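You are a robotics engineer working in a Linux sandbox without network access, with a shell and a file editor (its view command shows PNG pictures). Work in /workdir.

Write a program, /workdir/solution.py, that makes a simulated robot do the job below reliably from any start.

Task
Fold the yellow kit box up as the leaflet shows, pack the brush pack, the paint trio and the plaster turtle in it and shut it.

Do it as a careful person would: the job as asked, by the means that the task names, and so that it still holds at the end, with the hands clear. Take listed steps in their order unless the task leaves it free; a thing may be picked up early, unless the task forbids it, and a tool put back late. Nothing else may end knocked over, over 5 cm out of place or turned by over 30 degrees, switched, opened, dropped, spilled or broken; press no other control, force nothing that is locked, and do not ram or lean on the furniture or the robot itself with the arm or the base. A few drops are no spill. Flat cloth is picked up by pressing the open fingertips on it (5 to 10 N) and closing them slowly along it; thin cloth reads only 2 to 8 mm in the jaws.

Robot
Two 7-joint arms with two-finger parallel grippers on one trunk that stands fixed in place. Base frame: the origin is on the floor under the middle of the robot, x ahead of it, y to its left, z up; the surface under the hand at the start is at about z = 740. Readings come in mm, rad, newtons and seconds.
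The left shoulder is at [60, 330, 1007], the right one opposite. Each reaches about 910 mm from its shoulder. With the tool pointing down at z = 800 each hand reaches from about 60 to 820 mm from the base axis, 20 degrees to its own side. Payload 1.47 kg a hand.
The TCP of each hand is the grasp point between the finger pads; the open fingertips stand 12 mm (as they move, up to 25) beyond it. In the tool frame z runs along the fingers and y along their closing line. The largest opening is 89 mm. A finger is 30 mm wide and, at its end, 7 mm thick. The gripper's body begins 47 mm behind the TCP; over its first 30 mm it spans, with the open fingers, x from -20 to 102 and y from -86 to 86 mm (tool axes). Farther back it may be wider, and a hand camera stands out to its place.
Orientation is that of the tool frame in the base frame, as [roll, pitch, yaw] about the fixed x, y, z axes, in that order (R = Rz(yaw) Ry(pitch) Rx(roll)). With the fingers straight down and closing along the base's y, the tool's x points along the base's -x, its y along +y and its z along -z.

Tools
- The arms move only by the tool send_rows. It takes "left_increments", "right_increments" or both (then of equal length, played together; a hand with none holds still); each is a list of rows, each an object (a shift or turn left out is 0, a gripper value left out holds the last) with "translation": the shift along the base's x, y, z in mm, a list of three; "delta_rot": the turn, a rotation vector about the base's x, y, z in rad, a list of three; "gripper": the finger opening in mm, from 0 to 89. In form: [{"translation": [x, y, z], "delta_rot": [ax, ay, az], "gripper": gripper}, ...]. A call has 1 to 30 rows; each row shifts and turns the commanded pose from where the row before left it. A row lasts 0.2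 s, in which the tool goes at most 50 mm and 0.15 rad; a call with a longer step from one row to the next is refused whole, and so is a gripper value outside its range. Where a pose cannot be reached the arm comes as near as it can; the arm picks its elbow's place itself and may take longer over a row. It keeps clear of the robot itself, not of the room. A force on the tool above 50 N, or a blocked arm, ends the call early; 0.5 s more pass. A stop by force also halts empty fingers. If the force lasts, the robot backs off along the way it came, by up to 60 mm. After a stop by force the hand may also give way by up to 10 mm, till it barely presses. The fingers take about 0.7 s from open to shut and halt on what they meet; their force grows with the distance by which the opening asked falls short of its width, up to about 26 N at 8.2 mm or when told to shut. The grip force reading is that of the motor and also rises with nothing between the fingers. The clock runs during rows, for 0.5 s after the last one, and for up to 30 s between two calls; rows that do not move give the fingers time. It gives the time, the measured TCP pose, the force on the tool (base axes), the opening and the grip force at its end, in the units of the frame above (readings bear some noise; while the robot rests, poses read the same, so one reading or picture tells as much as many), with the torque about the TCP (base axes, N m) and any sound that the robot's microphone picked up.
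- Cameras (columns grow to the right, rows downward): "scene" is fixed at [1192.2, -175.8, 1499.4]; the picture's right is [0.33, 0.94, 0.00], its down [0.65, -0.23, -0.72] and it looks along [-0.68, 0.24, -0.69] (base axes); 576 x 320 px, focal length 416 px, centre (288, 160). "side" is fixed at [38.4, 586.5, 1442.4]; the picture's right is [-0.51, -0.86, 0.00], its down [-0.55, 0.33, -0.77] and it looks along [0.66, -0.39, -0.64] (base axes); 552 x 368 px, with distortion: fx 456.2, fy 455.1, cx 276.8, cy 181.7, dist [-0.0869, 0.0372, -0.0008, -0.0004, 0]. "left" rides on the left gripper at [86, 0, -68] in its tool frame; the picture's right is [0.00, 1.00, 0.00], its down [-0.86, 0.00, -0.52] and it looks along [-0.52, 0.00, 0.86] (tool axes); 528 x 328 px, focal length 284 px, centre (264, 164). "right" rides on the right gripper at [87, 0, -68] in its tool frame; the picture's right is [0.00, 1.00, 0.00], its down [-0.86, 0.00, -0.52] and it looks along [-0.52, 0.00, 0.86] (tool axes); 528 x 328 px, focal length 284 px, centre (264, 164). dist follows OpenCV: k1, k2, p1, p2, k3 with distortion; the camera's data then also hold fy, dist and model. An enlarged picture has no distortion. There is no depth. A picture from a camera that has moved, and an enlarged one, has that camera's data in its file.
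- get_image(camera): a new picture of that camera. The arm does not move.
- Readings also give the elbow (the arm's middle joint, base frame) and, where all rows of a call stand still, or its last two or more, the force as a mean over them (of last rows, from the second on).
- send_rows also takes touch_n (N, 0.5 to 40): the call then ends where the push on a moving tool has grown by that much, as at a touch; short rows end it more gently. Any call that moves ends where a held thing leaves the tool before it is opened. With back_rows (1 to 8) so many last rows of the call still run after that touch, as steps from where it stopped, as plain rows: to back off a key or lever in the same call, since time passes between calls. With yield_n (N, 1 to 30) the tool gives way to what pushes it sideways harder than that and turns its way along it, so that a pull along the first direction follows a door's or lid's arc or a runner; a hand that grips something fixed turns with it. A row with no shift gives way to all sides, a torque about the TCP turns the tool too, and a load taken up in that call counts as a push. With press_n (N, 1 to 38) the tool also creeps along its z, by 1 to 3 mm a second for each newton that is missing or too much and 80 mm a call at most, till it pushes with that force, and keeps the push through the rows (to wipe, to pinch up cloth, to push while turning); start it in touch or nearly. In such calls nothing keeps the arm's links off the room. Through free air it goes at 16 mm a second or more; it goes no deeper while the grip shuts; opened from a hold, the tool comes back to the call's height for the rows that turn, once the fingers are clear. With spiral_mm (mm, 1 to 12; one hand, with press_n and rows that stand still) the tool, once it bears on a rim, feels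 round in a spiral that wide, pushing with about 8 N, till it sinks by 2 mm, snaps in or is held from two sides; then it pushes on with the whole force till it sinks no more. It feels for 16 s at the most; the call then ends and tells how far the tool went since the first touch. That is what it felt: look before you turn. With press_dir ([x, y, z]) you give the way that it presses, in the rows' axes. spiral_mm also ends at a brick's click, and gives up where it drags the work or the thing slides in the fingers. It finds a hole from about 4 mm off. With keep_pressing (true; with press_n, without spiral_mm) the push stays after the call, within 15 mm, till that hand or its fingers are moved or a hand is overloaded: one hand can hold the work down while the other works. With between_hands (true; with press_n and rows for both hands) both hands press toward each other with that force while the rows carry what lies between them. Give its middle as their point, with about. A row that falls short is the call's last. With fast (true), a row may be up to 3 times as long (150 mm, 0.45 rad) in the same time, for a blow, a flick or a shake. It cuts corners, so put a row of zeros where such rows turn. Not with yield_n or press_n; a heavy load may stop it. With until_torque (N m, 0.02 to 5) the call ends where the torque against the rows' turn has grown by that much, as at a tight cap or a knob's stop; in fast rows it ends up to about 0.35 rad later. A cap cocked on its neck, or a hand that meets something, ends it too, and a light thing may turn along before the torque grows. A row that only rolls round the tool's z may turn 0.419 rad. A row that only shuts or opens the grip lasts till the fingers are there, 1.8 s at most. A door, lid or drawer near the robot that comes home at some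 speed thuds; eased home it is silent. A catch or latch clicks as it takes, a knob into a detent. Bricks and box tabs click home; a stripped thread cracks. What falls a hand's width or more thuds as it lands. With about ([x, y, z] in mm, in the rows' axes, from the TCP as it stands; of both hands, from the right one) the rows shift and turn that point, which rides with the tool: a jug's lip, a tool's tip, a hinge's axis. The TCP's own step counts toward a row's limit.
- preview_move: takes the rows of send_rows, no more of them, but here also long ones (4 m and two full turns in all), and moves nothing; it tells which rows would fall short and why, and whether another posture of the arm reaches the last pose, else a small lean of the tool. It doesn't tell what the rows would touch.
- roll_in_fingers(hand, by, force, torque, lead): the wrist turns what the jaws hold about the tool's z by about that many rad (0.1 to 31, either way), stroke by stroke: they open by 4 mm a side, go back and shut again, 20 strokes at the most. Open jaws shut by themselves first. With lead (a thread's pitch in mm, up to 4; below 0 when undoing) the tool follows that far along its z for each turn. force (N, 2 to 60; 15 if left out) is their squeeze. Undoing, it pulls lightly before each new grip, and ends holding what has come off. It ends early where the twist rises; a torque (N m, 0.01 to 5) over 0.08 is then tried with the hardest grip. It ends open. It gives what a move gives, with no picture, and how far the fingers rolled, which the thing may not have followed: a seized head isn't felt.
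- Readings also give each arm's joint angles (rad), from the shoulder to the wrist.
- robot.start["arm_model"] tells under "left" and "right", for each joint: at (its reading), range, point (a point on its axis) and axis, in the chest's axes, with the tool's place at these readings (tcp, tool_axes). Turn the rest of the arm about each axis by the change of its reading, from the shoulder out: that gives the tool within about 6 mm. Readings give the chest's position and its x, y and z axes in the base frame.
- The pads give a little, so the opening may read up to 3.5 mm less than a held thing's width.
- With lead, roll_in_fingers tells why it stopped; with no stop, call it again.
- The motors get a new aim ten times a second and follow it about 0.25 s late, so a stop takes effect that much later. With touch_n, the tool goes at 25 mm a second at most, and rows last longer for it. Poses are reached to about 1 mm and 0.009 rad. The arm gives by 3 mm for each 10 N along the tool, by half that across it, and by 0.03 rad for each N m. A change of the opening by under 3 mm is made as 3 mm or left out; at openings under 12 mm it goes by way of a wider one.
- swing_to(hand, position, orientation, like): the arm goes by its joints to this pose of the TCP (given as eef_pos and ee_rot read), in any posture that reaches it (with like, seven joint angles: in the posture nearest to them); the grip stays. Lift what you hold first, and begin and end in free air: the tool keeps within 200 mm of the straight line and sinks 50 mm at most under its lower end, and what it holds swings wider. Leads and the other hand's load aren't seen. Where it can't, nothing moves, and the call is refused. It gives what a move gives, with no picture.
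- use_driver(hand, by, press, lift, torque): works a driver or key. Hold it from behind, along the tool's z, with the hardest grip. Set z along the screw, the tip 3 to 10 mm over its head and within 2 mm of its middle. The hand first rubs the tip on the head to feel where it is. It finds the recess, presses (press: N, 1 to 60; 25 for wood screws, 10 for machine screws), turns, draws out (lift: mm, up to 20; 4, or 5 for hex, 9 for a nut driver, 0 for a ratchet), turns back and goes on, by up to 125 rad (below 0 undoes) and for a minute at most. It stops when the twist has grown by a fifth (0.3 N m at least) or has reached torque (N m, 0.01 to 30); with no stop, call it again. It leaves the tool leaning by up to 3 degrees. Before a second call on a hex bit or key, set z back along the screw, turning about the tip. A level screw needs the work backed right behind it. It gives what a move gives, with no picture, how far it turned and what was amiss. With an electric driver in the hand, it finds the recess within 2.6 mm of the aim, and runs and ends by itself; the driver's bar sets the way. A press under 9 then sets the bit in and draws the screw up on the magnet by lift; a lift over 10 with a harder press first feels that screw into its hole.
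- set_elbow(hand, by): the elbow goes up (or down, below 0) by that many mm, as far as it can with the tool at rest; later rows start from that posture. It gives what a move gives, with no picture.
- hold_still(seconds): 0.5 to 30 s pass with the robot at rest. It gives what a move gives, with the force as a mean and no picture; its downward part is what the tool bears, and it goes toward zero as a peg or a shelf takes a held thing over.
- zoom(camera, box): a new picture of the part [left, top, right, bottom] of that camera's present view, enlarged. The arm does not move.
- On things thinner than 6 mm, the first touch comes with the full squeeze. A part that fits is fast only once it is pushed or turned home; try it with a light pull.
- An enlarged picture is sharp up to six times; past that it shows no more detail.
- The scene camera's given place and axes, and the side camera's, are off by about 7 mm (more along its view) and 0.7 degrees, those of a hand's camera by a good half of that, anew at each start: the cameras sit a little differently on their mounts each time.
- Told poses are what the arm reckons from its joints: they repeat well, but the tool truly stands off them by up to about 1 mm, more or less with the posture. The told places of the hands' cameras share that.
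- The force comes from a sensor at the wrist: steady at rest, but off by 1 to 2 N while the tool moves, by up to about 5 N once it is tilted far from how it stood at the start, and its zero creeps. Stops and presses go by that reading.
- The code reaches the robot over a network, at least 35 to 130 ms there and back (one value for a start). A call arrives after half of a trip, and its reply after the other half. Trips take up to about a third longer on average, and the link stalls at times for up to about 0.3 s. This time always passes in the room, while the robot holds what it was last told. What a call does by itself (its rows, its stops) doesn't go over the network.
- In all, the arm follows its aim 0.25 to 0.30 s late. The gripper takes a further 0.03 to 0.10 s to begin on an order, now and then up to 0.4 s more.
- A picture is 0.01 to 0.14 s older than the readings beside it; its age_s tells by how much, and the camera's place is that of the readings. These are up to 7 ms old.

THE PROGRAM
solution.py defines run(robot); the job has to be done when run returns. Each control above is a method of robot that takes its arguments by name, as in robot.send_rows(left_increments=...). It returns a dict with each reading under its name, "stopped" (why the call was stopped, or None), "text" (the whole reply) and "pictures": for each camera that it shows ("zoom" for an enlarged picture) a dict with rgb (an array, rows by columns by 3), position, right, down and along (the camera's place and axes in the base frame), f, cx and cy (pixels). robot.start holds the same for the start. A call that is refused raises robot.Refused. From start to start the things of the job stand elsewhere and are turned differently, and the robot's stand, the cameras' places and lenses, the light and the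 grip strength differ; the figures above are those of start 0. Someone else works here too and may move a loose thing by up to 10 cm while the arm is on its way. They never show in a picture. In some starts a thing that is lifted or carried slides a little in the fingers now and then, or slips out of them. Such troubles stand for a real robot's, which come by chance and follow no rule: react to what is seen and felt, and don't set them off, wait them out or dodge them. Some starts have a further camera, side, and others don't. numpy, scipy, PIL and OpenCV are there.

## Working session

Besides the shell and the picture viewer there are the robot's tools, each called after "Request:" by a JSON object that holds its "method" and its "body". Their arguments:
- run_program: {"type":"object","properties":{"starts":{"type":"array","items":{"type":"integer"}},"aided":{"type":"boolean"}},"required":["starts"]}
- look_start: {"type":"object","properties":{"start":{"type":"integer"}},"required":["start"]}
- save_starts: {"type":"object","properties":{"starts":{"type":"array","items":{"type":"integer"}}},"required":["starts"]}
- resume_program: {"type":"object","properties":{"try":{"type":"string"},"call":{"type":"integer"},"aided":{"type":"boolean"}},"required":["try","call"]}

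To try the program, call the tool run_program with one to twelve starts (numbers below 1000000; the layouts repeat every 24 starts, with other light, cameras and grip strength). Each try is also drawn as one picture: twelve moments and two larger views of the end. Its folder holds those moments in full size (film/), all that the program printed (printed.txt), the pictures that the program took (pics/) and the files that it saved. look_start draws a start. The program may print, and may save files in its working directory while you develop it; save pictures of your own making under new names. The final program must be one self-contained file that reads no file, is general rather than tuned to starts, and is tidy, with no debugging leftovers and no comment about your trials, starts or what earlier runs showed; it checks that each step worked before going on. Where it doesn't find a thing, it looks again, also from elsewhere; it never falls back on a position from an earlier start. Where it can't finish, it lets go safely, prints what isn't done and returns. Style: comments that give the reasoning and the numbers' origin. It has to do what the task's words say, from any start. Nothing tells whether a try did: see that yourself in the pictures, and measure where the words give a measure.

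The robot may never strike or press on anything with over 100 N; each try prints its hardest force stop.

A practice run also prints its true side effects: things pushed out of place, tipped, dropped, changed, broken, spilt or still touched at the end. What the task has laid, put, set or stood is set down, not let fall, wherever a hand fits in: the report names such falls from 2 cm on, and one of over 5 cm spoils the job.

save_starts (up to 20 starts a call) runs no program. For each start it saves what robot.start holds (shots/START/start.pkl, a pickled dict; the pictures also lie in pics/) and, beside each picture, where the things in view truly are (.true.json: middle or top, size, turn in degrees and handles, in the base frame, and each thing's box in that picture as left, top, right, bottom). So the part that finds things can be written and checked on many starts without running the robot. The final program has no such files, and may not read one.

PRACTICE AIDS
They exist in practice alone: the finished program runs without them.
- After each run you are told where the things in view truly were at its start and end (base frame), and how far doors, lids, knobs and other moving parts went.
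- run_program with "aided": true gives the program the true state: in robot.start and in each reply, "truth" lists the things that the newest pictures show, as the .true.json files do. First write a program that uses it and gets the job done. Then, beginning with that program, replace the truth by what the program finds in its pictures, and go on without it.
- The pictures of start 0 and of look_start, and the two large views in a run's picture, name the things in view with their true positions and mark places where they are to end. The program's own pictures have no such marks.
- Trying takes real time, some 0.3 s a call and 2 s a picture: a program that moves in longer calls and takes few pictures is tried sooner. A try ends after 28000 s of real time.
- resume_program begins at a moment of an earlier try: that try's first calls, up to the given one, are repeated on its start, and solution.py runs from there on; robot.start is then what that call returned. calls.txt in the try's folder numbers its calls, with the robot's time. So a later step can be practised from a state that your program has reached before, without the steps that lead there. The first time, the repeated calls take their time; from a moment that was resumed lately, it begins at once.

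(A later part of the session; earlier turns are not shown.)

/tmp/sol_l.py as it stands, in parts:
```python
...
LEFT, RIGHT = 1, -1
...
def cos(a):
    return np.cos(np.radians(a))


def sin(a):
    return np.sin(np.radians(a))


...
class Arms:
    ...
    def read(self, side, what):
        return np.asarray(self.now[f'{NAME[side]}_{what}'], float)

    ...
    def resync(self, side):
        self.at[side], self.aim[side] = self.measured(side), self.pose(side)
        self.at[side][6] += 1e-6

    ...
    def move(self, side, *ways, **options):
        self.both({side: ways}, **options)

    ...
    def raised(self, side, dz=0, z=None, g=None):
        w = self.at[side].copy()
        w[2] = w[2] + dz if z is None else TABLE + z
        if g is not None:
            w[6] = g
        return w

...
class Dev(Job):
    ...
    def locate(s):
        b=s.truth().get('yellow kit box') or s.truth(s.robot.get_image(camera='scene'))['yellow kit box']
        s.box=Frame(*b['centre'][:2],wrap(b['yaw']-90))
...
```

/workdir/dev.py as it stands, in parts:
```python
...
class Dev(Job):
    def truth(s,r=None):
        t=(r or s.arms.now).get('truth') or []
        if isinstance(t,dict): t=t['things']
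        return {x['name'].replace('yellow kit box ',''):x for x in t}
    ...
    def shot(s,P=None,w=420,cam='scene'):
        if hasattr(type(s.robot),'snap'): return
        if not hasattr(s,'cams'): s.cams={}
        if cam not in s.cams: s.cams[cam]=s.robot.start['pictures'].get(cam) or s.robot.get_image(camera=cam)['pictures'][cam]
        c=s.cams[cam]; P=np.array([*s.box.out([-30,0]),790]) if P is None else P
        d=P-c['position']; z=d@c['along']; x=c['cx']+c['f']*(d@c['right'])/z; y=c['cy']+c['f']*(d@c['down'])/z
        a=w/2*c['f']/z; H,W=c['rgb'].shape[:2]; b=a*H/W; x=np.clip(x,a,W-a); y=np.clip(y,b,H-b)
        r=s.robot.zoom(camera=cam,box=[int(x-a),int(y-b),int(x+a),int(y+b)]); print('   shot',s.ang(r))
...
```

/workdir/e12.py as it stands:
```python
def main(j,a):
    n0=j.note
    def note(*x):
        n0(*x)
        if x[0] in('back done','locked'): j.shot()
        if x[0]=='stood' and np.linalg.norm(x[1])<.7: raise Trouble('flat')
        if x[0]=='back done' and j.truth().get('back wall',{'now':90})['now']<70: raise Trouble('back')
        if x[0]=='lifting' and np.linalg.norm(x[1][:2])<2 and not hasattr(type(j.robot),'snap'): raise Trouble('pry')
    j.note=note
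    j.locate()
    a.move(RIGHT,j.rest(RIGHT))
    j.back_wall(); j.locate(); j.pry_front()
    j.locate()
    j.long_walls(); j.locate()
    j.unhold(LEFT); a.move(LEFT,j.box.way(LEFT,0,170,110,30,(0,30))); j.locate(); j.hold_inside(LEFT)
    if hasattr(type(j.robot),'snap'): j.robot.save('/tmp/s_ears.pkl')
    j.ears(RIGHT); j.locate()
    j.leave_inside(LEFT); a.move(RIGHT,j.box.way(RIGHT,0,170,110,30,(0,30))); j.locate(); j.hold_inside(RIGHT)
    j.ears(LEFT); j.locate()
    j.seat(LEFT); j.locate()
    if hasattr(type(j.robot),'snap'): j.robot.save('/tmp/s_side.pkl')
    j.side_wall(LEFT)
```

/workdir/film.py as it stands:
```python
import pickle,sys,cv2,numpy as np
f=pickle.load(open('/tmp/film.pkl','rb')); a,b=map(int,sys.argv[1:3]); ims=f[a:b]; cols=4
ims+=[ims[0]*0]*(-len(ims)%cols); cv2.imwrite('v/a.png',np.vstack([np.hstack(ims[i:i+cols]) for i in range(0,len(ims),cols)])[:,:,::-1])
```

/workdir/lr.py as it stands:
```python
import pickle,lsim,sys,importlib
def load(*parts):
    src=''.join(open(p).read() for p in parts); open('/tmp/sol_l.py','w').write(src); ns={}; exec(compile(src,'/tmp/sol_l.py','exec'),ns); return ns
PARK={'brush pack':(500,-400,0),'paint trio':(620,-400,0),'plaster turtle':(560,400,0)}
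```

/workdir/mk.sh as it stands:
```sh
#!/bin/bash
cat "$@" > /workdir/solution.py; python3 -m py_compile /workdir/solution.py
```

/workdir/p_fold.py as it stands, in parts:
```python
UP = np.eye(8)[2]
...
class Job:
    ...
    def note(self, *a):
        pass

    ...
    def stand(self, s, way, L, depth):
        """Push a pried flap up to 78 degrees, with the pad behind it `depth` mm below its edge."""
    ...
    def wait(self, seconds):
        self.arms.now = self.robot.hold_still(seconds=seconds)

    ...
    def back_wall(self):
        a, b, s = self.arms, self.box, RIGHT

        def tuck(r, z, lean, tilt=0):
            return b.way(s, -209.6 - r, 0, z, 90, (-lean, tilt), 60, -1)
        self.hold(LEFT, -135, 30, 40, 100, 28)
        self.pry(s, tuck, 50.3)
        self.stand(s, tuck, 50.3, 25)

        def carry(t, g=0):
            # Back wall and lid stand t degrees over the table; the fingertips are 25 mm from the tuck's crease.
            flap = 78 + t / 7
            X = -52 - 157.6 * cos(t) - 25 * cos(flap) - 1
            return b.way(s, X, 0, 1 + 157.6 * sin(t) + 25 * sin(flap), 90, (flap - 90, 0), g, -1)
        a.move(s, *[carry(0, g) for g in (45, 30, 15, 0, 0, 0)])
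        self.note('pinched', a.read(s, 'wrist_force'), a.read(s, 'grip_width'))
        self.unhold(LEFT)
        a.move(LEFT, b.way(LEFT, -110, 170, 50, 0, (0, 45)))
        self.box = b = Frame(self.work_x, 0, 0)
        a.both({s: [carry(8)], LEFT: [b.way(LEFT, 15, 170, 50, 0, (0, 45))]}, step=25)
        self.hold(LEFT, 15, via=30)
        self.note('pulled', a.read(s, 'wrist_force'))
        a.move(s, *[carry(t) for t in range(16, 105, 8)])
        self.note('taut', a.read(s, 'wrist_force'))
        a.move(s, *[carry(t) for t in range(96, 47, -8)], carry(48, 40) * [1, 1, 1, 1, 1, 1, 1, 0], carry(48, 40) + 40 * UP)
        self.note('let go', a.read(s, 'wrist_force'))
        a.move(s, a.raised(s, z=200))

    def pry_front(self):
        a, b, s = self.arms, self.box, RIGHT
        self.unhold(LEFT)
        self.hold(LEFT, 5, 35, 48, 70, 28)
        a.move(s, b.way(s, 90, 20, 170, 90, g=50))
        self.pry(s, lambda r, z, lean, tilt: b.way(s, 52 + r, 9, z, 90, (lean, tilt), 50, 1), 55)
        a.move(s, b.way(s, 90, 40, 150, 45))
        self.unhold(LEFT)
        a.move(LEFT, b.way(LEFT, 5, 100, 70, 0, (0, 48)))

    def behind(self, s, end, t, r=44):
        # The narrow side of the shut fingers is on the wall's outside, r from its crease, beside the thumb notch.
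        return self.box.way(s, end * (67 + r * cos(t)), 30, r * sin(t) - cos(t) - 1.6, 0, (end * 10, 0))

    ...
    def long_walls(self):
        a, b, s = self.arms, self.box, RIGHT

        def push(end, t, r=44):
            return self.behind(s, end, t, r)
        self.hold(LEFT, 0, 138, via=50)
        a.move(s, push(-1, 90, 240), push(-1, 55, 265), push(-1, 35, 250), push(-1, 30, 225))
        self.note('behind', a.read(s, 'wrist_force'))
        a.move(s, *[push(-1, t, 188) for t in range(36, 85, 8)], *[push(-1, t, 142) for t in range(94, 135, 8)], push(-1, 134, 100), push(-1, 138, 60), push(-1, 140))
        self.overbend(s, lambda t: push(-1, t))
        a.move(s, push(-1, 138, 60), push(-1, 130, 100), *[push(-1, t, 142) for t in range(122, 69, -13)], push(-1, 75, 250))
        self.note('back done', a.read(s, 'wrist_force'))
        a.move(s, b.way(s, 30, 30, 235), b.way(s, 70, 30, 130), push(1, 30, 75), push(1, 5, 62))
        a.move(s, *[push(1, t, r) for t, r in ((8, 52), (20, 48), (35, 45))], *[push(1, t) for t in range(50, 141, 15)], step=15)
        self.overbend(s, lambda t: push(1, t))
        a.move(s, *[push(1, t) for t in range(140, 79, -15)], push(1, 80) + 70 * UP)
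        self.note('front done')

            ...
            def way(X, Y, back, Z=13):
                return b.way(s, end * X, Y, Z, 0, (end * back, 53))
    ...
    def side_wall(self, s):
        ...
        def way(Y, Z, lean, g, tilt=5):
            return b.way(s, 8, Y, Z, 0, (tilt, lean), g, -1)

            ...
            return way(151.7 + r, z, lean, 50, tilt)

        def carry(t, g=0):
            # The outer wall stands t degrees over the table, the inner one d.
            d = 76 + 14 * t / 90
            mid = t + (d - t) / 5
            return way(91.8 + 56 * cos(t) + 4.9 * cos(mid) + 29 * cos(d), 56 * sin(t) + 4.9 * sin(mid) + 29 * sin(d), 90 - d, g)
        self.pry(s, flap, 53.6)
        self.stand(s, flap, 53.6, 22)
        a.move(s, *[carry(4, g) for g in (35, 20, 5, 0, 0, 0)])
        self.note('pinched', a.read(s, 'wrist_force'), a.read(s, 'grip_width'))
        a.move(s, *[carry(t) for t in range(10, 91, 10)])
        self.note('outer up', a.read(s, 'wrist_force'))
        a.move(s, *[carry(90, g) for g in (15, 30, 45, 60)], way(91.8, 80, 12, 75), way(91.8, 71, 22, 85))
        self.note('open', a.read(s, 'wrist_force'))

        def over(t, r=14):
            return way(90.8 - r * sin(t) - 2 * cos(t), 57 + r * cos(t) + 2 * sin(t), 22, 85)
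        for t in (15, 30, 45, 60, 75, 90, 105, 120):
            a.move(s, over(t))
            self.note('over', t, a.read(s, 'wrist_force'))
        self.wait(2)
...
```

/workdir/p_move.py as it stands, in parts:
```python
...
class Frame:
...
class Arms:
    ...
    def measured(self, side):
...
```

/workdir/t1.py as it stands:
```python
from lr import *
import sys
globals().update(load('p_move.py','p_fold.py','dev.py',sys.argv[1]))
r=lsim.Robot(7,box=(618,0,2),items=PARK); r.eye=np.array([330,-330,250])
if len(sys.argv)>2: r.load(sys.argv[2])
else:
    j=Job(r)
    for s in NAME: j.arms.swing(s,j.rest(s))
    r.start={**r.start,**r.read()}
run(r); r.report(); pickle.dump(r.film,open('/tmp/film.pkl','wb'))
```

View /workdir/v/a.png

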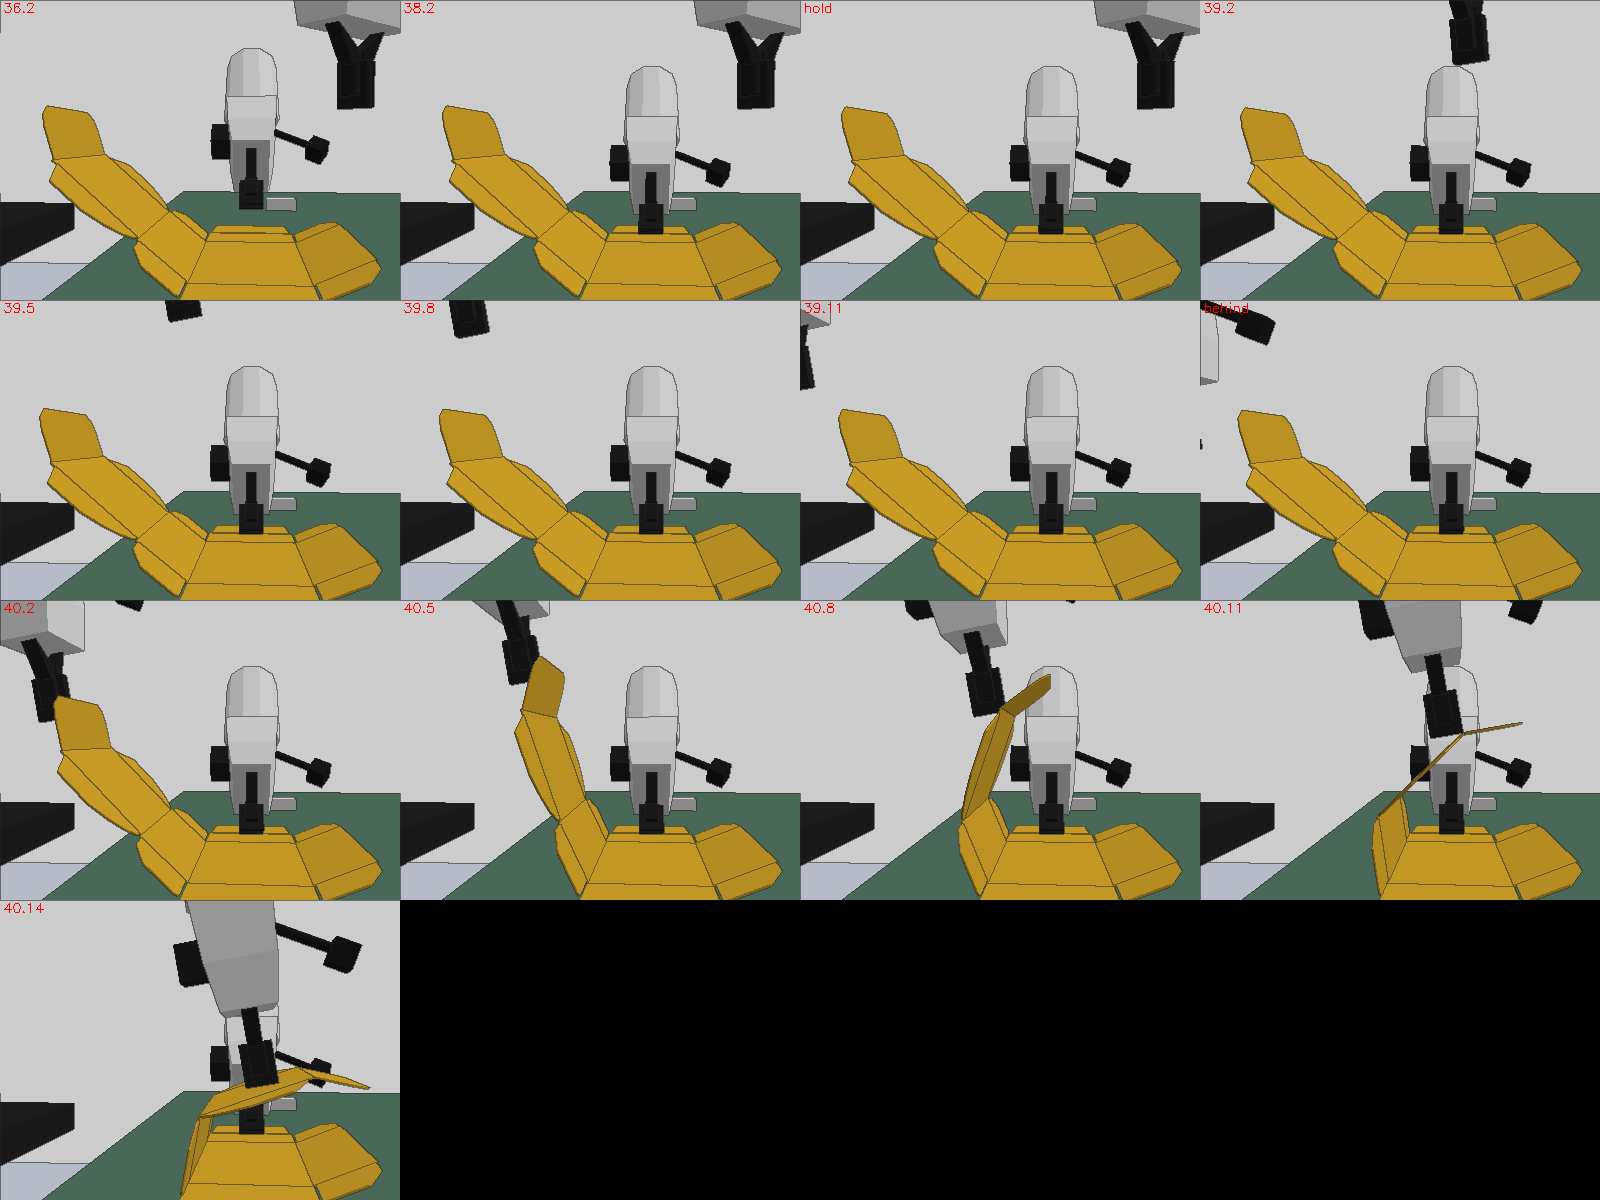

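```bash
cd /workdir && python3 - <<'E'
s=open('p_fold.py').read()
s=s.replace("a.move(s, *[carry(t) for t in range(16, 105, 8)])","a.move(s, *[carry(t) for t in range(16, 121, 8)])\n        self.wait(4)")
s=s.replace("range(96, 47, -8)], carry(48, 40) * [1, 1, 1, 1, 1, 1, 1, 0], carry(48, 40) + 40 * UP)","range(110, 69, -8)], carry(68, 40) * [1, 1, 1, 1, 1, 1, 1, 0], carry(68, 40) + 40 * UP)")
s=s.replace("a.move(s, a.raised(s, z=200))\n","a.move(s, a.raised(s, z=225))\n")
s=s.replace("push(-1, 90, 240), push(-1, 55, 265), push(-1, 35, 250), push(-1, 30, 225))","push(-1, 90, 240), push(-1, 55, 275), push(-1, 35, 230), push(-1, 38, 170), push(-1, 45, 142))")
s=s.replace("a.move(s, *[push(-1, t, 188) for t in range(36, 85, 8)], *[push(-1, t, 142) for t in range(94, 135, 8)],","a.move(s, *[push(-1, t, 142) for t in range(54, 135, 8)],")
s=s.replace("0, (end * 10, 0))","0, (end * np.clip(50 - t / 2, 10, 10 + 12 * (end < 0)), 0))")
s=s.replace("a.move(s, b.way(s, 90, 20, 170, 90, g=50))","a.move(s, b.way(s, 20, 20, 225, 90, g=50), b.way(s, 100, 20, 150, 90, g=50))")
open('p_fold.py','w').write(s)
E
python3 t1.py e12.py | cut -c1-170 | tail -56
```

```text
43 let go [ 0.   0.1 -0.1] | B=60 Lid=3 Tk=15 box=510,-4,-0,0,0.1
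48 hold [-3.   3.9 32. ] [ 0.5 -0.5 -1.7] | B=57 Lid=3 Tk=15 box=509,-2,-0,0,0.0
52 down 0.7391392303394468 [-1.9 -1.1  6.4] | B=57 Lid=3 Tk=15 box=509,-3,-0,0,0.0
54 at edge -0.986991832655022 [ 5.6 -0.1  5.7] | B=58 Lid=3 Tk=15 box=509,-3,-0,0,0.0
57 lifting [-0.1 -0.1  0.1] | F=18 B=58 Lid=3 Tk=15 box=508,-3,0,0,0.1
65 hold [-2.1  3.3 28.9] [ 0.5 -0.8 -1.7] | F=16 B=58 Lid=3 Tk=15 box=507,-2,-0,0,0.0
69 behind [ 0.3 -0.   0.2] | F=16 B=57 Lid=3 Tk=15 box=507,-2,-0,0,0.1
73 over 3.544993609295406 [-6.7 -1.5 11.7] | LBe=-7 RBe=-7 F=16 B=150 Lid=4 Tk=13 box=508,-2,-0,0,0.0
74 over 2.4528472334085927 [-9.  -3.  17.2] | LBe=-9 RBe=-9 F=16 B=150 Lid=4 Tk=13 box=508,-2,-0,0,0.0
74 over 1.6186845961006497 [-11.4  -3.3  21.2] | LBe=-11 RBe=-11 F=16 B=151 Lid=4 Tk=13 box=508,-2,-0,0,0.0
79 overbent [-9.  -1.9 19.8] | LBe=-11 RBe=-11 F=16 B=151 Lid=4 Tk=13 box=509,-2,-0,1,0.0
82 back done [ 0. -0. -0.] | LBe=-2 RBe=-2 F=16 B=92 Lid=4 Tk=13 box=510,-2,-0,1,0.0
88 over 3.887925960421102 [ 1.4 -1.1  6.7] | LFe=-4 RFe=-4 LBe=-2 RBe=-2 F=148 B=91 Lid=3 Tk=13 box=506,-2,-0,-1,0.1
89 over 2.661347513634428 [ 2.3 -1.1  9.3] | LFe=-5 RFe=-5 LBe=-2 RBe=-2 F=149 B=91 Lid=3 Tk=13 box=506,-2,-0,-1,0.0
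90 over 1.8764387627287915 [ 1.6 -2.  12.7] | LFe=-6 RFe=-6 LBe=-2 RBe=-2 F=149 B=91 Lid=3 Tk=13 box=506,-2,-0,-1,0.0
95 overbent [ 3.9 -0.6 10.1] | LFe=-6 RFe=-6 LBe=-2 RBe=-2 F=149 B=91 Lid=3 Tk=13 box=505,-2,-0,-1,0.0
97 front done | LBe=-2 RBe=-2 F=92 B=90 Lid=3 Tk=13 box=505,-2,-0,-1,0.0
104 hold [-3.2  1.  28.1] [ 0.8 -0.7 -0.7] | LBe=-2 RBe=-2 F=92 B=90 Lid=3 Tk=13 box=504,-1,-0,-0,0.0
109 ear -1 [ 1.1 -0.2  0.4] | LBe=159 RBe=-2 F=92 B=81 Lid=3 Tk=13 box=504,-1,-0,-1,0.1
114    let go | LBe=95 RBe=-2 F=91 B=79 Lid=3 Tk=13 box=504,-1,-0,-1,0.0
118 ear 1 [-0.7 -0.2  0.5] | LFe=162 LBe=95 RBe=-2 F=83 B=79 Lid=3 Tk=13 box=504,-1,0,-1,0.1
123    let go | LFe=97 LBe=95 RBe=-2 F=81 B=79 Lid=3 Tk=13 box=504,-1,-0,-1,0.1
123 ears | LFe=97 LBe=95 RBe=-2 F=81 B=79 Lid=3 Tk=13 box=504,-1,-0,-1,0.1
132 hold [-2.9 -2.  28.8] [ 1.1  1.1 -0.1] | LFe=97 LBe=95 RBe=-2 F=81 B=81 Lid=3 Tk=13 box=504,0,0,-1,0.1
138 ear -1 [0.9 0.4 0.4] | LFe=97 LBe=95 RBe=154 F=81 B=82 Lid=3 RW=9 Tk=13 box=502,-1,-0,0,0.1
143    let go | LFe=97 LBe=95 RBe=93 F=81 B=84 Lid=3 RW=9 Tk=13 box=503,-0,-0,0,0.1
147 ear 1 [-0.6  0.1  0.2] | LFe=97 RFe=162 LBe=95 RBe=93 F=82 B=88 Lid=3 RW=9 Tk=13 box=503,0,-0,-0,0.1
151    let go | LFe=97 RFe=96 LBe=94 RBe=81 F=80 B=89 Lid=4 RW=9 Tk=13 box=504,1,-0,-1,0.0
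151 ears | LFe=97 RFe=96 LBe=94 RBe=81 F=80 B=89 Lid=4 RW=9 Tk=13 box=504,1,-0,-1,0.0
155 seat front [ 3.9 -0.2  1.1] | LFe=97 RFe=96 LBe=94 RBe=81 F=92 B=91 Lid=4 RW=9 Tk=13 box=504,1,-0,-1,0.1
161 seat back [-0.4 -0.3  0.3] | LFe=97 RFe=96 LBe=94 RBe=81 F=90 B=92 Lid=8 RW=9 Tk=4 box=505,1,-0,-2,0.1
163 seated | LFe=97 RFe=96 LBe=94 RBe=81 F=89 B=92 Lid=4 RW=9 Tk=7 box=506,1,-0,-2,0.1
165 down 0.22556743468931018 [-1.4  0.4  5. ] | LFe=97 RFe=96 LBe=94 RBe=81 F=89 B=92 Lid=4 RW=9 Tk=7 box=506,2,-0,-2,0.1
167 at edge -0.9328737048045639 [ 0.4 10.2  5.5] | LFe=97 RFe=96 LBe=94 RBe=81 F=89 B=92 Lid=4 RW=9 Tk=7 box=506,1,-0,-2,0.0
170 lifting [0.8 1.8 1.6] | LFe=97 RFe=96 LBe=94 RBe=81 F=88 B=92 RT=10 RI=49 Lid=4 RW=9 Tk=7 box=506,-0,-0,-2,0.1
173 stood [0.  1.5 0.7] | LFe=97 RFe=96 LBe=94 RBe=81 F=87 B=92 RO=4 RT=10 RI=61 Lid=4 RW=9 Tk=7 box=507,0,-0,-3,0.1
175 pinched [ -1.6 -14.8  -0.9] 1.409322253274109 | LFe=97 RFe=96 LBe=94 RBe=81 F=87 B=91 RO=6 RT=9 RI=61 Lid=4 RW=9 Tk=7 box=507,1,-0,-3,0.1
177 outer up [-5.5  1.   0.4] | LFe=97 RFe=96 LBe=94 RBe=89 F=87 B=85 RO=89 RT=-5 RI=6 Lid=3 RW=9 Tk=8 box=507,1,-0,-3,0.1
179 open [1.2 0.3 1.8] | LFe=97 RFe=96 LBe=94 RBe=89 F=87 B=86 RO=61 RT=10 RI=79 Lid=3 RW=9 Tk=8 box=508,2,-0,-3,0.1
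180 over 15 [ 1.4 -0.1  1.8] | LFe=97 RFe=96 LBe=94 RBe=89 F=87 B=87 RO=67 RT=10 RI=79 Lid=3 RW=9 Tk=8 box=508,2,-0,-3,0.0
181 over 30 [1.  0.4 2.1] | LFe=97 RFe=96 LBe=94 RBe=89 F=87 B=87 RO=68 RT=10 RI=81 Lid=3 RW=9 Tk=8 box=508,2,-0,-3,0.1
182 over 45 [ 1.2 -0.1  2.1] | LFe=97 RFe=96 LBe=94 RBe=89 F=87 B=87 RO=69 RT=10 RI=86 Lid=3 RW=9 Tk=8 box=508,2,-0,-3,0.1
182 over 60 [ 0.9 -0.1  1.9] | LFe=97 RFe=96 LBe=94 RBe=89 F=87 B=88 RO=68 RT=10 RI=93 Lid=3 RW=9 Tk=8 box=508,2,-0,-3,0.1
183 over 75 [0.8 0.1 1.8] | LFe=97 RFe=96 LBe=94 RBe=89 F=86 B=88 RO=67 RT=10 RI=99 Lid=3 RW=9 Tk=8 box=508,2,-0,-4,0.1
184 over 90 [0.9 0.  2.4] | LFe=97 RFe=95 LBe=94 RBe=89 F=86 B=88 RO=65 RT=10 RI=106 Lid=3 RW=9 Tk=8 box=508,2,-0,-4,0.0
184 over 105 [ 0.5 -0.8  8.5] | LFe=97 RFe=95 LBe=94 RBe=89 F=87 B=89 RO=65 RT=9 RI=107 Lid=3 RW=9 Tk=8 box=508,2,-0,-4,0.0
185 over 120 [ 0.1 -1.3 15.5] | LFe=97 RFe=93 LBe=94 RBe=87 F=87 B=89 RO=65 RT=9 RI=107 Lid=3 RW=9 Tk=8 box=509,3,-0,-4,0.1
189 behind [ 1.6 15.7  7. ] | LFe=96 RFe=96 LBe=94 RBe=87 F=87 B=88 RO=21 RT=4 RI=76 Lid=3 RW=9 Tk=8 box=510,-4,-0,-5,0.1
190 upright [-0.   0.2 -0.3] | LFe=96 RFe=96 LBe=94 RBe=88 F=86 B=88 RO=76 RI=53 Lid=3 RW=9 Tk=8 box=510,-10,-0,-5,0.1
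191 narrow [-1.5  3.8 -3.8] | LFe=96 RFe=96 LBe=94 RBe=88 F=86 B=88 RO=67 RT=-28 RI=94 Lid=3 RW=9 Tk=8 box=509,-10,-0,-5,0.1
193 rolled [-2.  12.2 20.4] | LFe=96 RFe=96 LBe=94 RBe=88 F=86 B=88 RO=60 RI=111 Lid=3 RW=9 Tk=8 box=511,-11,-0,-5,0.1
194 13 [ 1.2  9.1 15.2] 53.68239921059208 | LFe=96 RFe=95 LBe=94 RBe=88 F=86 B=88 RO=53 RI=118 Lid=3 RW=8 Tk=8 box=511,-12,-0,-5,0.1
195 locked [2.7 5.8 9.2] 53.45584145958638 0 | LFe=96 RFe=92 LBe=94 RBe=88 F=86 B=87 RO=51 RI=118 Lid=3 RW=7 Tk=8 box=511,-12,-0,-5,0.1
196 opened [-12.5   4.6   4.7] | LFe=96 RFe=92 LBe=94 RBe=88 F=86 B=87 RO=51 RI=118 Lid=3 RW=7 Tk=8 box=511,-12,-0,-5,0.1
197 left | LFe=96 RFe=92 LBe=94 RBe=88 F=86 B=88 RO=49 RT=-5 RI=74 Lid=3 RW=7 Tk=8 box=508,-11,-0,-3,0.1
t=197 calls=111 pics=0 maxF=33 minarm=(np.float64(33.3178641142885), 'body', 'lump', 82) hits= {('left body', 'tuck flap'): np.float64(0.4), ('left body', 'right lid wing
```

```bash
cd /workdir && python3 - <<'E'
s=open('p_fold.py').read()
s=s.replace("+ 29 * cos(d), 56 * sin(t) + 4.9 * sin(mid) + 29 * sin(d), 90 - d, g)","+ 10 * cos(d), 1 + 56 * sin(t) + 4.9 * sin(mid) + 10 * sin(d), 90 - d, g)")
s=s.replace("self.stand(s, flap, 53.6, 22)","self.stand(s, flap, 53.6, 42)")
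s=s.replace("carry(4, g) for g in (35","carry(0, g) for g in (35")
s=s.replace("way(91.8, 80, 12, 75), way(91.8, 71, 22, 85))","way(90, 72, 22, 85))")
open('p_fold.py','w').write(s)
E
cat > e15.py <<'E'
def main(j,a):
    j.locate()
    if hasattr(type(j.robot),'snap'): j.robot.eye=np.array([420,90,110]); j.robot.at=[0,90,60]; j.robot.f=700
    a.at[LEFT][3]=0; a.resync(LEFT)
    j.side_wall(LEFT)
E
python3 t1.py e15.py /tmp/s_side.pkl | cut -c1-400 | sed 's/LFe=.*B=[0-9]* //' | tail -26;  python3 film.py 4 100
```

```text
165 down 0.22556708284105298 [-1.4  0.5  4.5] | Lid=4 RW=9 Tk=8 box=506,2,-0,-2,0.1
167 at edge -1.3116145007533788 [0.3 9.3 5.4] | Lid=4 RW=9 Tk=8 box=506,1,-0,-2,0.1
170 lifting [0.7 2.1 1.2] | RT=10 RI=50 Lid=4 RW=9 Tk=8 box=506,-0,-0,-2,0.1
173 stood [0.4 1.4 0.8] | RO=6 RT=10 RI=58 Lid=4 RW=9 Tk=8 box=507,-0,-0,-3,0.1
175 pinched [-1.2 -3.8 -0.2] 1.3950055950445415 | RO=5 RT=9 RI=61 Lid=4 RW=9 Tk=8 box=507,2,-0,-2,0.0
177 outer up [ 0.3  3.5 -3.4] | RO=89 RT=-5 RI=6 Lid=3 RW=9 Tk=8 box=508,2,0,-2,0.1
179 open [1.2 0.6 3. ] | RO=79 RT=7 RI=52 Lid=3 RW=9 Tk=8 box=508,2,-0,-2,0.0
180 over 15 [1.5 0.5 3.2] | RO=82 RT=8 RI=55 Lid=3 RW=9 Tk=8 box=508,2,-0,-3,0.1
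181 over 30 [1.5 0.2 3.1] | RO=85 RT=9 RI=57 Lid=3 RW=9 Tk=8 box=509,2,-0,-3,0.1
181 over 45 [1.9 0.1 3.9] | RO=86 RT=10 RI=62 Lid=3 RW=9 Tk=8 box=509,2,-0,-3,0.0
182 over 60 [1.8 0.1 4.6] | RO=87 RT=11 RI=69 Lid=3 RW=9 Tk=8 box=509,3,-0,-3,0.1
183 over 75 [ 2.  -0.3  4.6] | RO=86 RT=11 RI=85 Lid=3 RW=9 Tk=8 box=509,3,-0,-3,0.1
183 over 90 [1.3 0.2 4. ] | RO=85 RT=11 RI=102 Lid=3 RW=9 Tk=8 box=509,3,-0,-3,0.1
184 over 105 [ 1.  -0.9  4.1] | RO=81 RT=11 RI=112 Lid=3 RW=9 Tk=8 box=509,3,-0,-3,0.1
185 over 120 [ 0.3 -4.   9. ] | RO=82 RT=10 RI=114 Lid=3 RW=9 Tk=8 box=510,3,-0,-3,0.0
189 behind [-0.   0.3 -0.1] | RO=40 RT=2 RI=67 Lid=3 RW=9 Tk=8 box=510,4,-0,-4,0.1
190 upright [ 0.5  3.5 -2.7] | RO=91 RI=65 Lid=3 RW=9 Tk=8 box=511,4,-0,-4,0.1
191 narrow [-9.5  8.8  1.1] | RO=77 RT=-24 RI=109 Lid=3 RW=9 Tk=8 box=510,2,-0,-4,0.1
193 rolled [0.4 0.1 2.2] | RO=89 RT=8 RI=139 Lid=3 RW=9 Tk=8 box=511,0,0,-4,0.1
194 13 [-0.3 -2.1  0.7] 13.148582052306843 | RO=91 RT=22 RI=145 Lid=3 RW=8 Tk=8 box=511,1,0,-4,0.1
195 locked [ 1.5 -0.5  1. ] 7.390120631809224 1 | RO=89 RT=88 RI=92 Lid=3 RW=8 Tk=8 box=511,1,0,-4,0.1 sound:click
196 opened [-0.2  0.  -0.1] | RO=89 RT=85 RI=89 Lid=3 RW=8 Tk=8 box=511,1,-0,-4,0.1
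197 left | RO=89 RT=85 RI=89 Lid=3 RW=7 Tk=8 box=511,1,-0,-4,0.1
t=197 calls=26 pics=0 maxF=32 minarm=(np.float64(42.822445538213486), 'body', 'lump', 9) hits= {('left lump', 'tuck flap'): np.float64(0.5), ('left lump', 'right lid wing'): np.float64(0.1)}
```

View /workdir/v/a.png

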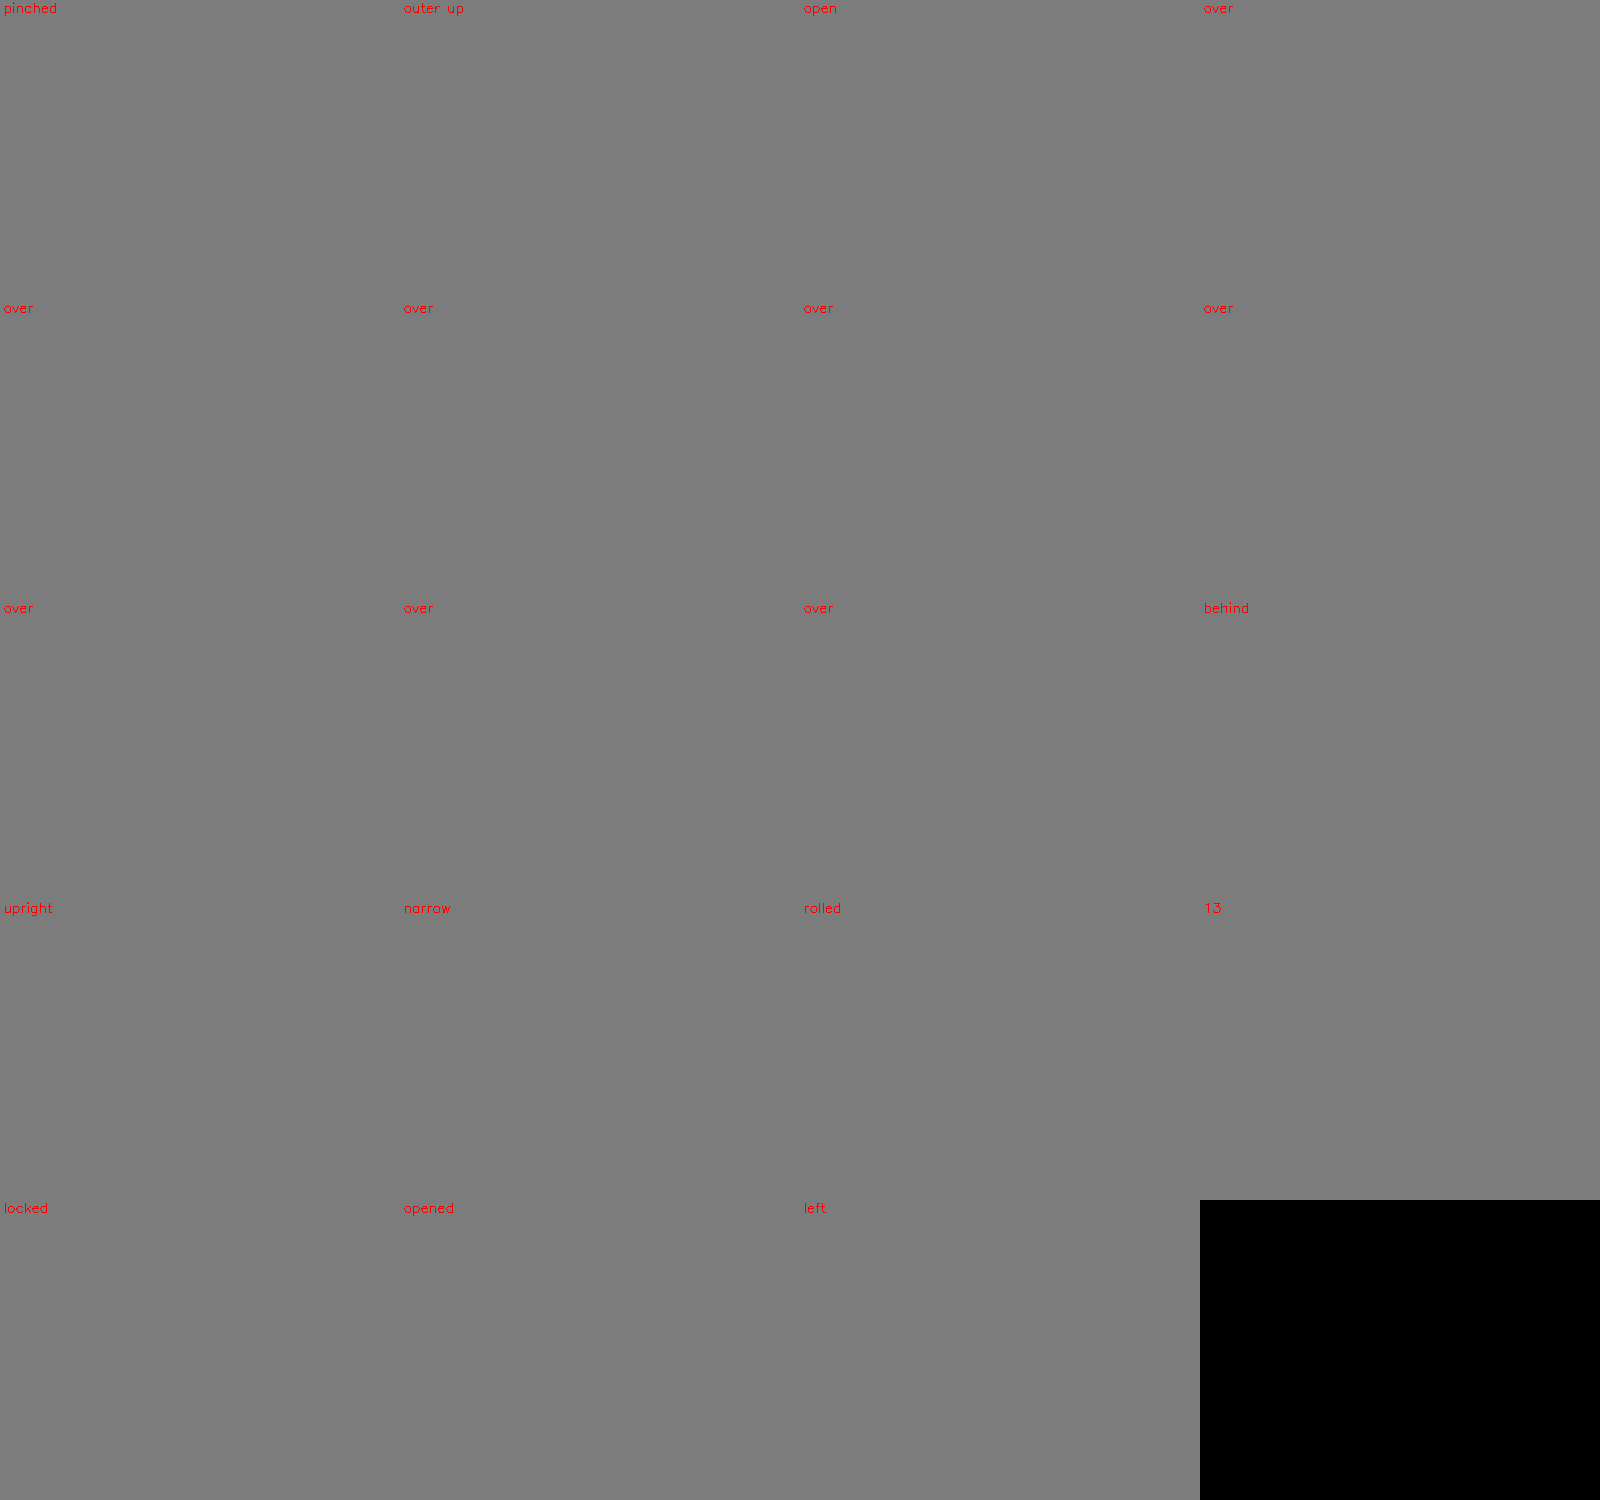

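```bash
cd /workdir && python3 - <<'E'
s=open('p_fold.py').read()
i=s.index("        a.move(s, *[carry(90, g) for g in (15, 30"); k=s.index("        self.note('behind', a.read(s, 'wrist_force'))\n        a.move(s, *[way(90.8 + 44")
s=s[:i]+'''        a.move(s, *[carry(90, g) for g in (15, 30, 45, 60, 75)])
        self.note('open', a.read(s, 'wrist_force'))
        for Y, Z, lean in ((86, 69, 5), (80, 66, 10), (74, 62, 15), (68, 57, 20), (63, 50, 20), (59, 42, 20), (57, 34, 20)):
            a.move(s, way(Y, Z, lean, 75))
            self.note('over', Y, a.read(s, 'wrist_force'))
        self.wait(2)
        a.move(s, way(58, 60, 22, 85), way(75, 85, 26, 85), way(105, 85, 30, 85), way(135, 62, 35, 85), way(148, 40, 35, 85), way(135, 22, 35, 85))
'''+s[k:]
open('p_fold.py','w').write(s)
E
sed -i 's/np.array(\[420,90,110\])/np.array([330,110,100])/; s/f=700/f=600/' e15.py
python3 t1.py e15.py /tmp/s_side.pkl | cut -c1-400 | sed 's/LFe=.*B=[0-9]* //' | tail -22;  python3 film.py 5 21
```

```text
167 at edge -1.3116145007533788 [0.3 9.3 5.4] | Lid=4 RW=9 Tk=8 box=506,1,-0,-2,0.1
170 lifting [0.7 2.1 1.2] | RT=10 RI=50 Lid=4 RW=9 Tk=8 box=506,-0,-0,-2,0.1
173 stood [0.4 1.4 0.8] | RO=6 RT=10 RI=58 Lid=4 RW=9 Tk=8 box=507,-0,-0,-3,0.1
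175 pinched [-1.2 -3.8 -0.2] 1.3950055950445415 | RO=5 RT=9 RI=61 Lid=4 RW=9 Tk=8 box=507,2,-0,-2,0.0
177 outer up [ 0.3  3.5 -3.4] | RO=89 RT=-5 RI=6 Lid=3 RW=9 Tk=8 box=508,2,0,-2,0.1
179 open [-0.1  0.2  0. ] | RO=79 RT=7 RI=50 Lid=3 RW=9 Tk=8 box=508,2,-0,-2,0.0
180 over 86 [1.5 0.5 3.7] | RO=82 RT=9 RI=58 Lid=3 RW=9 Tk=8 box=508,2,-0,-3,0.1
180 over 80 [1.5 0.  3.7] | RO=86 RT=11 RI=66 Lid=3 RW=9 Tk=8 box=509,2,-0,-3,0.1
181 over 74 [ 1.8 -0.2  5.8] | RO=91 RT=16 RI=73 Lid=3 RW=9 Tk=8 box=509,2,-0,-3,0.0
182 over 68 [ 1.2 -0.3  3.7] | RO=90 RT=35 RI=77 Lid=3 RW=9 Tk=8 box=509,2,-0,-3,0.0
182 over 63 [ 0.6 -0.5  2.3] | RO=86 RT=43 RI=81 Lid=3 RW=9 Tk=8 box=509,2,-0,-3,0.1
183 over 59 [ 0.5 -0.3  1.9] | RO=84 RT=43 RI=89 Lid=3 RW=9 Tk=8 box=509,3,-0,-3,0.1
184 over 57 [ 0.3 -0.8  2.3] | RO=85 RT=44 RI=95 Lid=4 RW=9 Tk=8 box=509,3,-0,-3,0.1
187 behind [ 0.4  0.1 -0.1] | RO=48 RT=21 RI=55 Lid=3 RW=9 Tk=8 box=510,3,-0,-4,0.1
189 upright [ 0.5  3.5 -2.5] | RO=91 RT=20 RI=53 Lid=3 RW=9 Tk=8 box=511,3,0,-4,0.1
190 narrow [0.4 0.8 1. ] | RO=90 RT=21 RI=55 Lid=3 RW=9 Tk=8 box=510,2,-0,-4,0.1
192 rolled [1.6 1.9 3.3] | RO=91 RT=43 RI=105 Lid=3 RW=9 Tk=8 box=511,2,0,-4,0.1
192 13 [1.3 1.6 3. ] 13.21172344906199 | RO=91 RT=43 RI=126 Lid=3 RW=8 Tk=8 box=511,2,-0,-4,0.1
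194 locked [1.  2.5 1. ] 7.478354954298126 1 | RO=90 RT=89 RI=91 Lid=3 RW=8 Tk=8 box=511,2,0,-4,0.1 sound:click
195 opened [-0.1 -0.2 -0.1] | RO=89 RT=85 RI=88 Lid=3 RW=8 Tk=8 box=511,2,-0,-4,0.1
196 left | RO=89 RT=85 RI=88 Lid=3 RW=7 Tk=8 box=511,2,-0,-4,0.0
t=196 calls=25 pics=0 maxF=32 minarm=(np.float64(26.934381618946873), 'body', 'lump', 16) hits= {('left lump', 'tuck flap'): np.float64(0.3), ('left lump', 'right lid wing'): np.float64(0.5)}
```

```bash
cd /workdir && cat > e14.py <<'E'
def main(j,a):
    s=LEFT; j.box=b=Frame(497,8,-2)
    a.at[s][3]=0; a.at[s][6]=6; a.at[s][7]=-1; a.resync(s)
    def way(X,Z,tilt,g): return b.way(s,X,91.8,Z,0,(tilt,0),g,-1)
    def N(n):
        t=j.truth()
        j.note(n,a.measured(s)[2]-740,a.read(s,'wrist_force'),a.read(s,'wrist_torque'),a.read(s,'grip_width'),a.read(s,'grip_force'),[l for l in a.now['text'].split('\n') if 'click' in l or 'sound' in l])
    a.move(s,way(8,24,7,14),way(8,24,7,14),way(8,24,7,14)); N('open')
    a.move(s,way(-22,34,40,14)); N('tilted')
    a.move(s,way(-22,34,40,8),way(-22,34,40,8),way(-22,34,40,8)); N('8')
    for Z in range(28,0,-3):
        a.move(s,way(-22,Z,40,8)); N(Z)
        if a.read(s,'wrist_force')[2]>24: break
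    j.shot(w=300)
    a.move(s,way(-22,34,40,8)); N('up')
    a.move(s,*[b.way(s,-22,88,34,0,(40,0),30)]*3); N('open')
    a.move(s,b.way(s,0,88,100,0,(20,0),30)); N('away')
E
./mk.sh p_move.py p_fold.py dev.py e14.py
```

```text
(no output)
```

Request:
{"method": "resume_program", "body": {"try": "035_start17", "call": 115, "aided": true}}

```text
start 17: the program ran to its end; ended at 247 s after 15 calls; force stops 0; side effects: kit box is still touched; picture: runs/039_start17/film.png
truly, at the start (base frame, mm): yellow kit box middle [646.0, -32.0, 741.0], turned 113.0 degrees; brush pack middle [734.0, -356.0, 748.0], turned -97.0 degrees; yellow kit box inside top [643.0, -33.0, 742.0], turned 113.0 degrees; paint trio middle [621.0, -321.0, 749.0], turned 135.0 degrees; plaster turtle middle [585.0, 272.0, 749.0], turned 16.0 degrees; yellow kit box right inner wall middle [577.0, 133.0, 741.0], turned to 0.0 degrees (shut 90.0, open 0.0); yellow kit box left lid wing middle [539.0, -189.0, 741.0], turned to 0.0 degrees (shut 90.0, open 0.0); yellow kit box tuck flap middle [430.0, -123.0, 741.0], turned to -0.0 degrees (shut 90.0, open 0.0); yellow kit box right back ear middle [531.0, 40.0, 741.0], turned to 0.0 degrees (shut 90.0, open 0.0); yellow kit box right lid wing middle [459.0, 1.0, 741.0], turned to 0.0 degrees (shut 90.0, open 0.0); yellow kit box right wall top middle [588.0, 106.0, 741.0], turned to 0.0 degrees (shut 90.0, open 0.0); yellow kit box lid middle [500.0, -94.0, 741.0], turned to -0.0 degrees (shut 90.0, open 0.0); yellow kit box right outer wall middle [600.0, 78.0, 741.0], turned to -0.0 degrees (shut 90.0, open 0.0); yellow kit box left back ear middle [618.0, -164.0, 741.0], turned to 0.0 degrees (shut 90.0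, open 0.0); yellow kit box back wall middle [573.0, -63.0, 741.0], turned to -0.0 degrees (shut 90.0, open 0.0); yellow kit box right front ear middle [675.0, 101.0, 741.0], turned to -0.0 degrees (shut 90.0, open 0.0)
truly, at the end (base frame, mm): yellow kit box middle [496.0, 8.0, 741.0], turned 89.0 degrees; brush pack middle [734.0, -356.0, 748.0], turned -97.0 degrees; yellow kit box inside top [492.0, 8.0, 742.0], turned 89.0 degrees; paint trio middle [621.0, -321.0, 749.0], turned 135.0 degrees; plaster turtle middle [585.0, 272.0, 749.0], turned 16.0 degrees; yellow kit box left back ear middle [461.0, -80.0, 770.0], turned to 88.9 degrees (shut 90.0, open 0.0); yellow kit box right inner wall middle [498.0, 110.0, 797.0], turned to 84.1 degrees (shut 90.0, open 0.0); yellow kit box left outer wall middle [494.0, -111.0, 741.0], turned to 0.9 degrees (shut 90.0, open 0.0); yellow kit box right lid wing middle [431.0, 112.0, 848.0], turned to 0.7 degrees (shut 90.0, open 0.0); yellow kit box right wall top middle [498.0, 136.0, 786.0], turned to 27.9 degrees (shut 90.0, open 0.0); yellow kit box back wall middle [440.0, 9.0, 769.0], turned to 81.6 degrees (shut 90.0, open 0.0); yellow kit box left front ear middle [573.0, -104.0, 744.0], turned to 1.4 degrees (shut 90.0, open 0.0); yellow kit box front wall middle [576.0, 7.0, 744.0], turned to 6.1 degrees (shut 90.0, open 0.0); yellow kit box left wall top middle [494.0, -141.0, 742.0], turned to 0.1 degrees (shut 90.0, open 0.0); yellow kit box right back ear middle [464.0, 98.0, 770.0], turned to 86.6 degrees (shut 90.0, open 0.0); yellow kit box right outer wall middle [498.0, 117.0, 763.0], turned to 49.9 degrees (shut 90.0, open 0.0)
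truly, parts that move: yellow kit box right inner wall turns from 90 (shut) to 0 (open) degrees: 0 at the start, 0 to 128.4 on the way, 84.1 at the end; yellow kit box left lid wing turns from 90 (shut) to 0 (open) degrees: 0 at the start, 0 to 0 on the way, 0 at the end; yellow kit box tuck flap turns from 90 (shut) to 0 (open) degrees: -0 at the start, -0 to -0 on the way, -0 at the end; yellow kit box right back ear turns from 90 (shut) to 0 (open) degrees: 0 at the start, 0 to 89.8 on the way, 86.6 at the end; yellow kit box right lid wing turns from 90 (shut) to 0 (open) degrees: 0 at the start, 0 to 0.7 on the way, 0.7 at the end; yellow kit box right wall top turns from 90 (shut) to 0 (open) degrees: 0 at the start, 0 to 61.9 on the way, 27.9 at the end; yellow kit box lid turns from 90 (shut) to 0 (open) degrees: -0 at the start, -0 to -0 on the way, -0 at the end; yellow kit box right outer wall turns from 90 (shut) to 0 (open) degrees: -0 at the start, -0 to 90.5 on the way, 49.9 at the end
234 open 23.684334588218007 [-0.4 -0.7 -0.2] [-0.  0. -0.] 14.0 0.3 [] | LBe=89 F=6 B=81 RO=90 RT=41 RI=126 box=497,8,0,-2,0
236 tilted 34.01892065051982 [ 0.3 -0.8  1.1] [-0.1 -0.   0. ] 14.0 0.2 [] | LBe=89 F=6 B=81 RO=90 RT=39 RI=128 box=497,8,0,-2,0
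237 8 33.78929732404936 [-1.7 -0.4  0.1] [ 0.1 -0.   0.1] 6.4 6.8 [] | LBe=89 F=6 B=81 RO=90 RT=52 RI=127 box=497,8,0,-2,0
238 28 33.0155957585614 [-3.1  1.3 10.2] [0.1 0.2 0.1] 6.4 7.5 [] | LBe=89 F=6 B=81 RO=90 RT=54 RI=126 box=497,8,0,-2,0
238 25 30.721528969592555 [-3.   1.3 11.1] [0.1 0.2 0.1] 6.4 7.2 [] | LBe=89 F=6 B=81 RO=90 RT=54 RI=125 box=497,8,0,-2,0
239 22 27.88631614983524 [-2.2  0.6 11.4] [0.1 0.2 0.1] 6.4 7.3 [] | LBe=89 F=6 B=81 RO=90 RT=54 RI=125 box=497,8,0,-2,0
240 19 24.789297324049357 [-1.3  1.7 11.5] [0.1 0.2 0. ] 6.4 7.6 [] | LBe=89 F=6 B=81 RO=90 RT=55 RI=125 box=497,8,0,-2,0
241 16 23.56521004988258 [-2.9  2.4 16.2] [ 0.1 -0.1  0. ] 6.4 7.9 [] | LBe=89 F=6 B=81 RO=90 RT=55 RI=125 box=497,8,0,-2,0
241 13 22.593648352652053 [-6.1  3.8 21.1] [ 0.1 -0.3  0. ] 6.4 7.3 [] | LBe=89 F=6 B=81 RO=90 RT=56 RI=124 box=498,8,0,-2,0
242 10 21.471217370547947 [-8.9  5.3 26.1] [ 0.1 -0.6 -0. ] 6.4 8.1 [] | LBe=89 F=6 B=81 RO=90 RT=61 RI=119 box=498,8,0,-2,0
   shot LBe=89 RBe=90 F=6 B=81 RO=90 RT=62 RI=118 box=498,8,0,-2,0
243 up 30.656482745164226 [ 2.3 -4.5 -2. ] [ 0.3 -0.4 -0. ] 7.6 9.9 [] | LFe=2 LBe=89 RBe=90 F=6 B=82 LO=3 RO=90 RT=58 RI=122 box=496,8,4,-1,3
245 open 34.114169945026106 [ 0.  -0.6  0.6] [ 0. -0. -0.] 30.0 0.3 [] | LBe=89 RBe=89 F=6 B=82 RO=90 RT=40 RI=118 box=496,8,0,-1,0
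247 away 99.91135280774381 [ 0.2 -0.2 -0.2] [ 0.  0. -0.] 30.0 0.0 [] | LBe=89 RBe=87 F=6 B=82 RO=50 RT=28 RI=84 box=496,8,0,-1,0
```

```bash
cd /workdir && python3 - <<'E'
s=open('e14.py').read()
s=s.replace("40,8)","40,10.5)").replace("range(28,0,-3)","range(22,-12,-2)").replace(">24",">40")
s=s.replace("    a.move(s,way(-22,34,40,10.5)); N('up')\n","    a.move(s,way(-22,24,40,10.5)); N('up')\n").replace("b.way(s,-22,88,34,0","b.way(s,-22,88,24,0")
open('e14.py','w').write(s)
E
./mk.sh p_move.py p_fold.py dev.py e14.py
```

```text
(no output)
```

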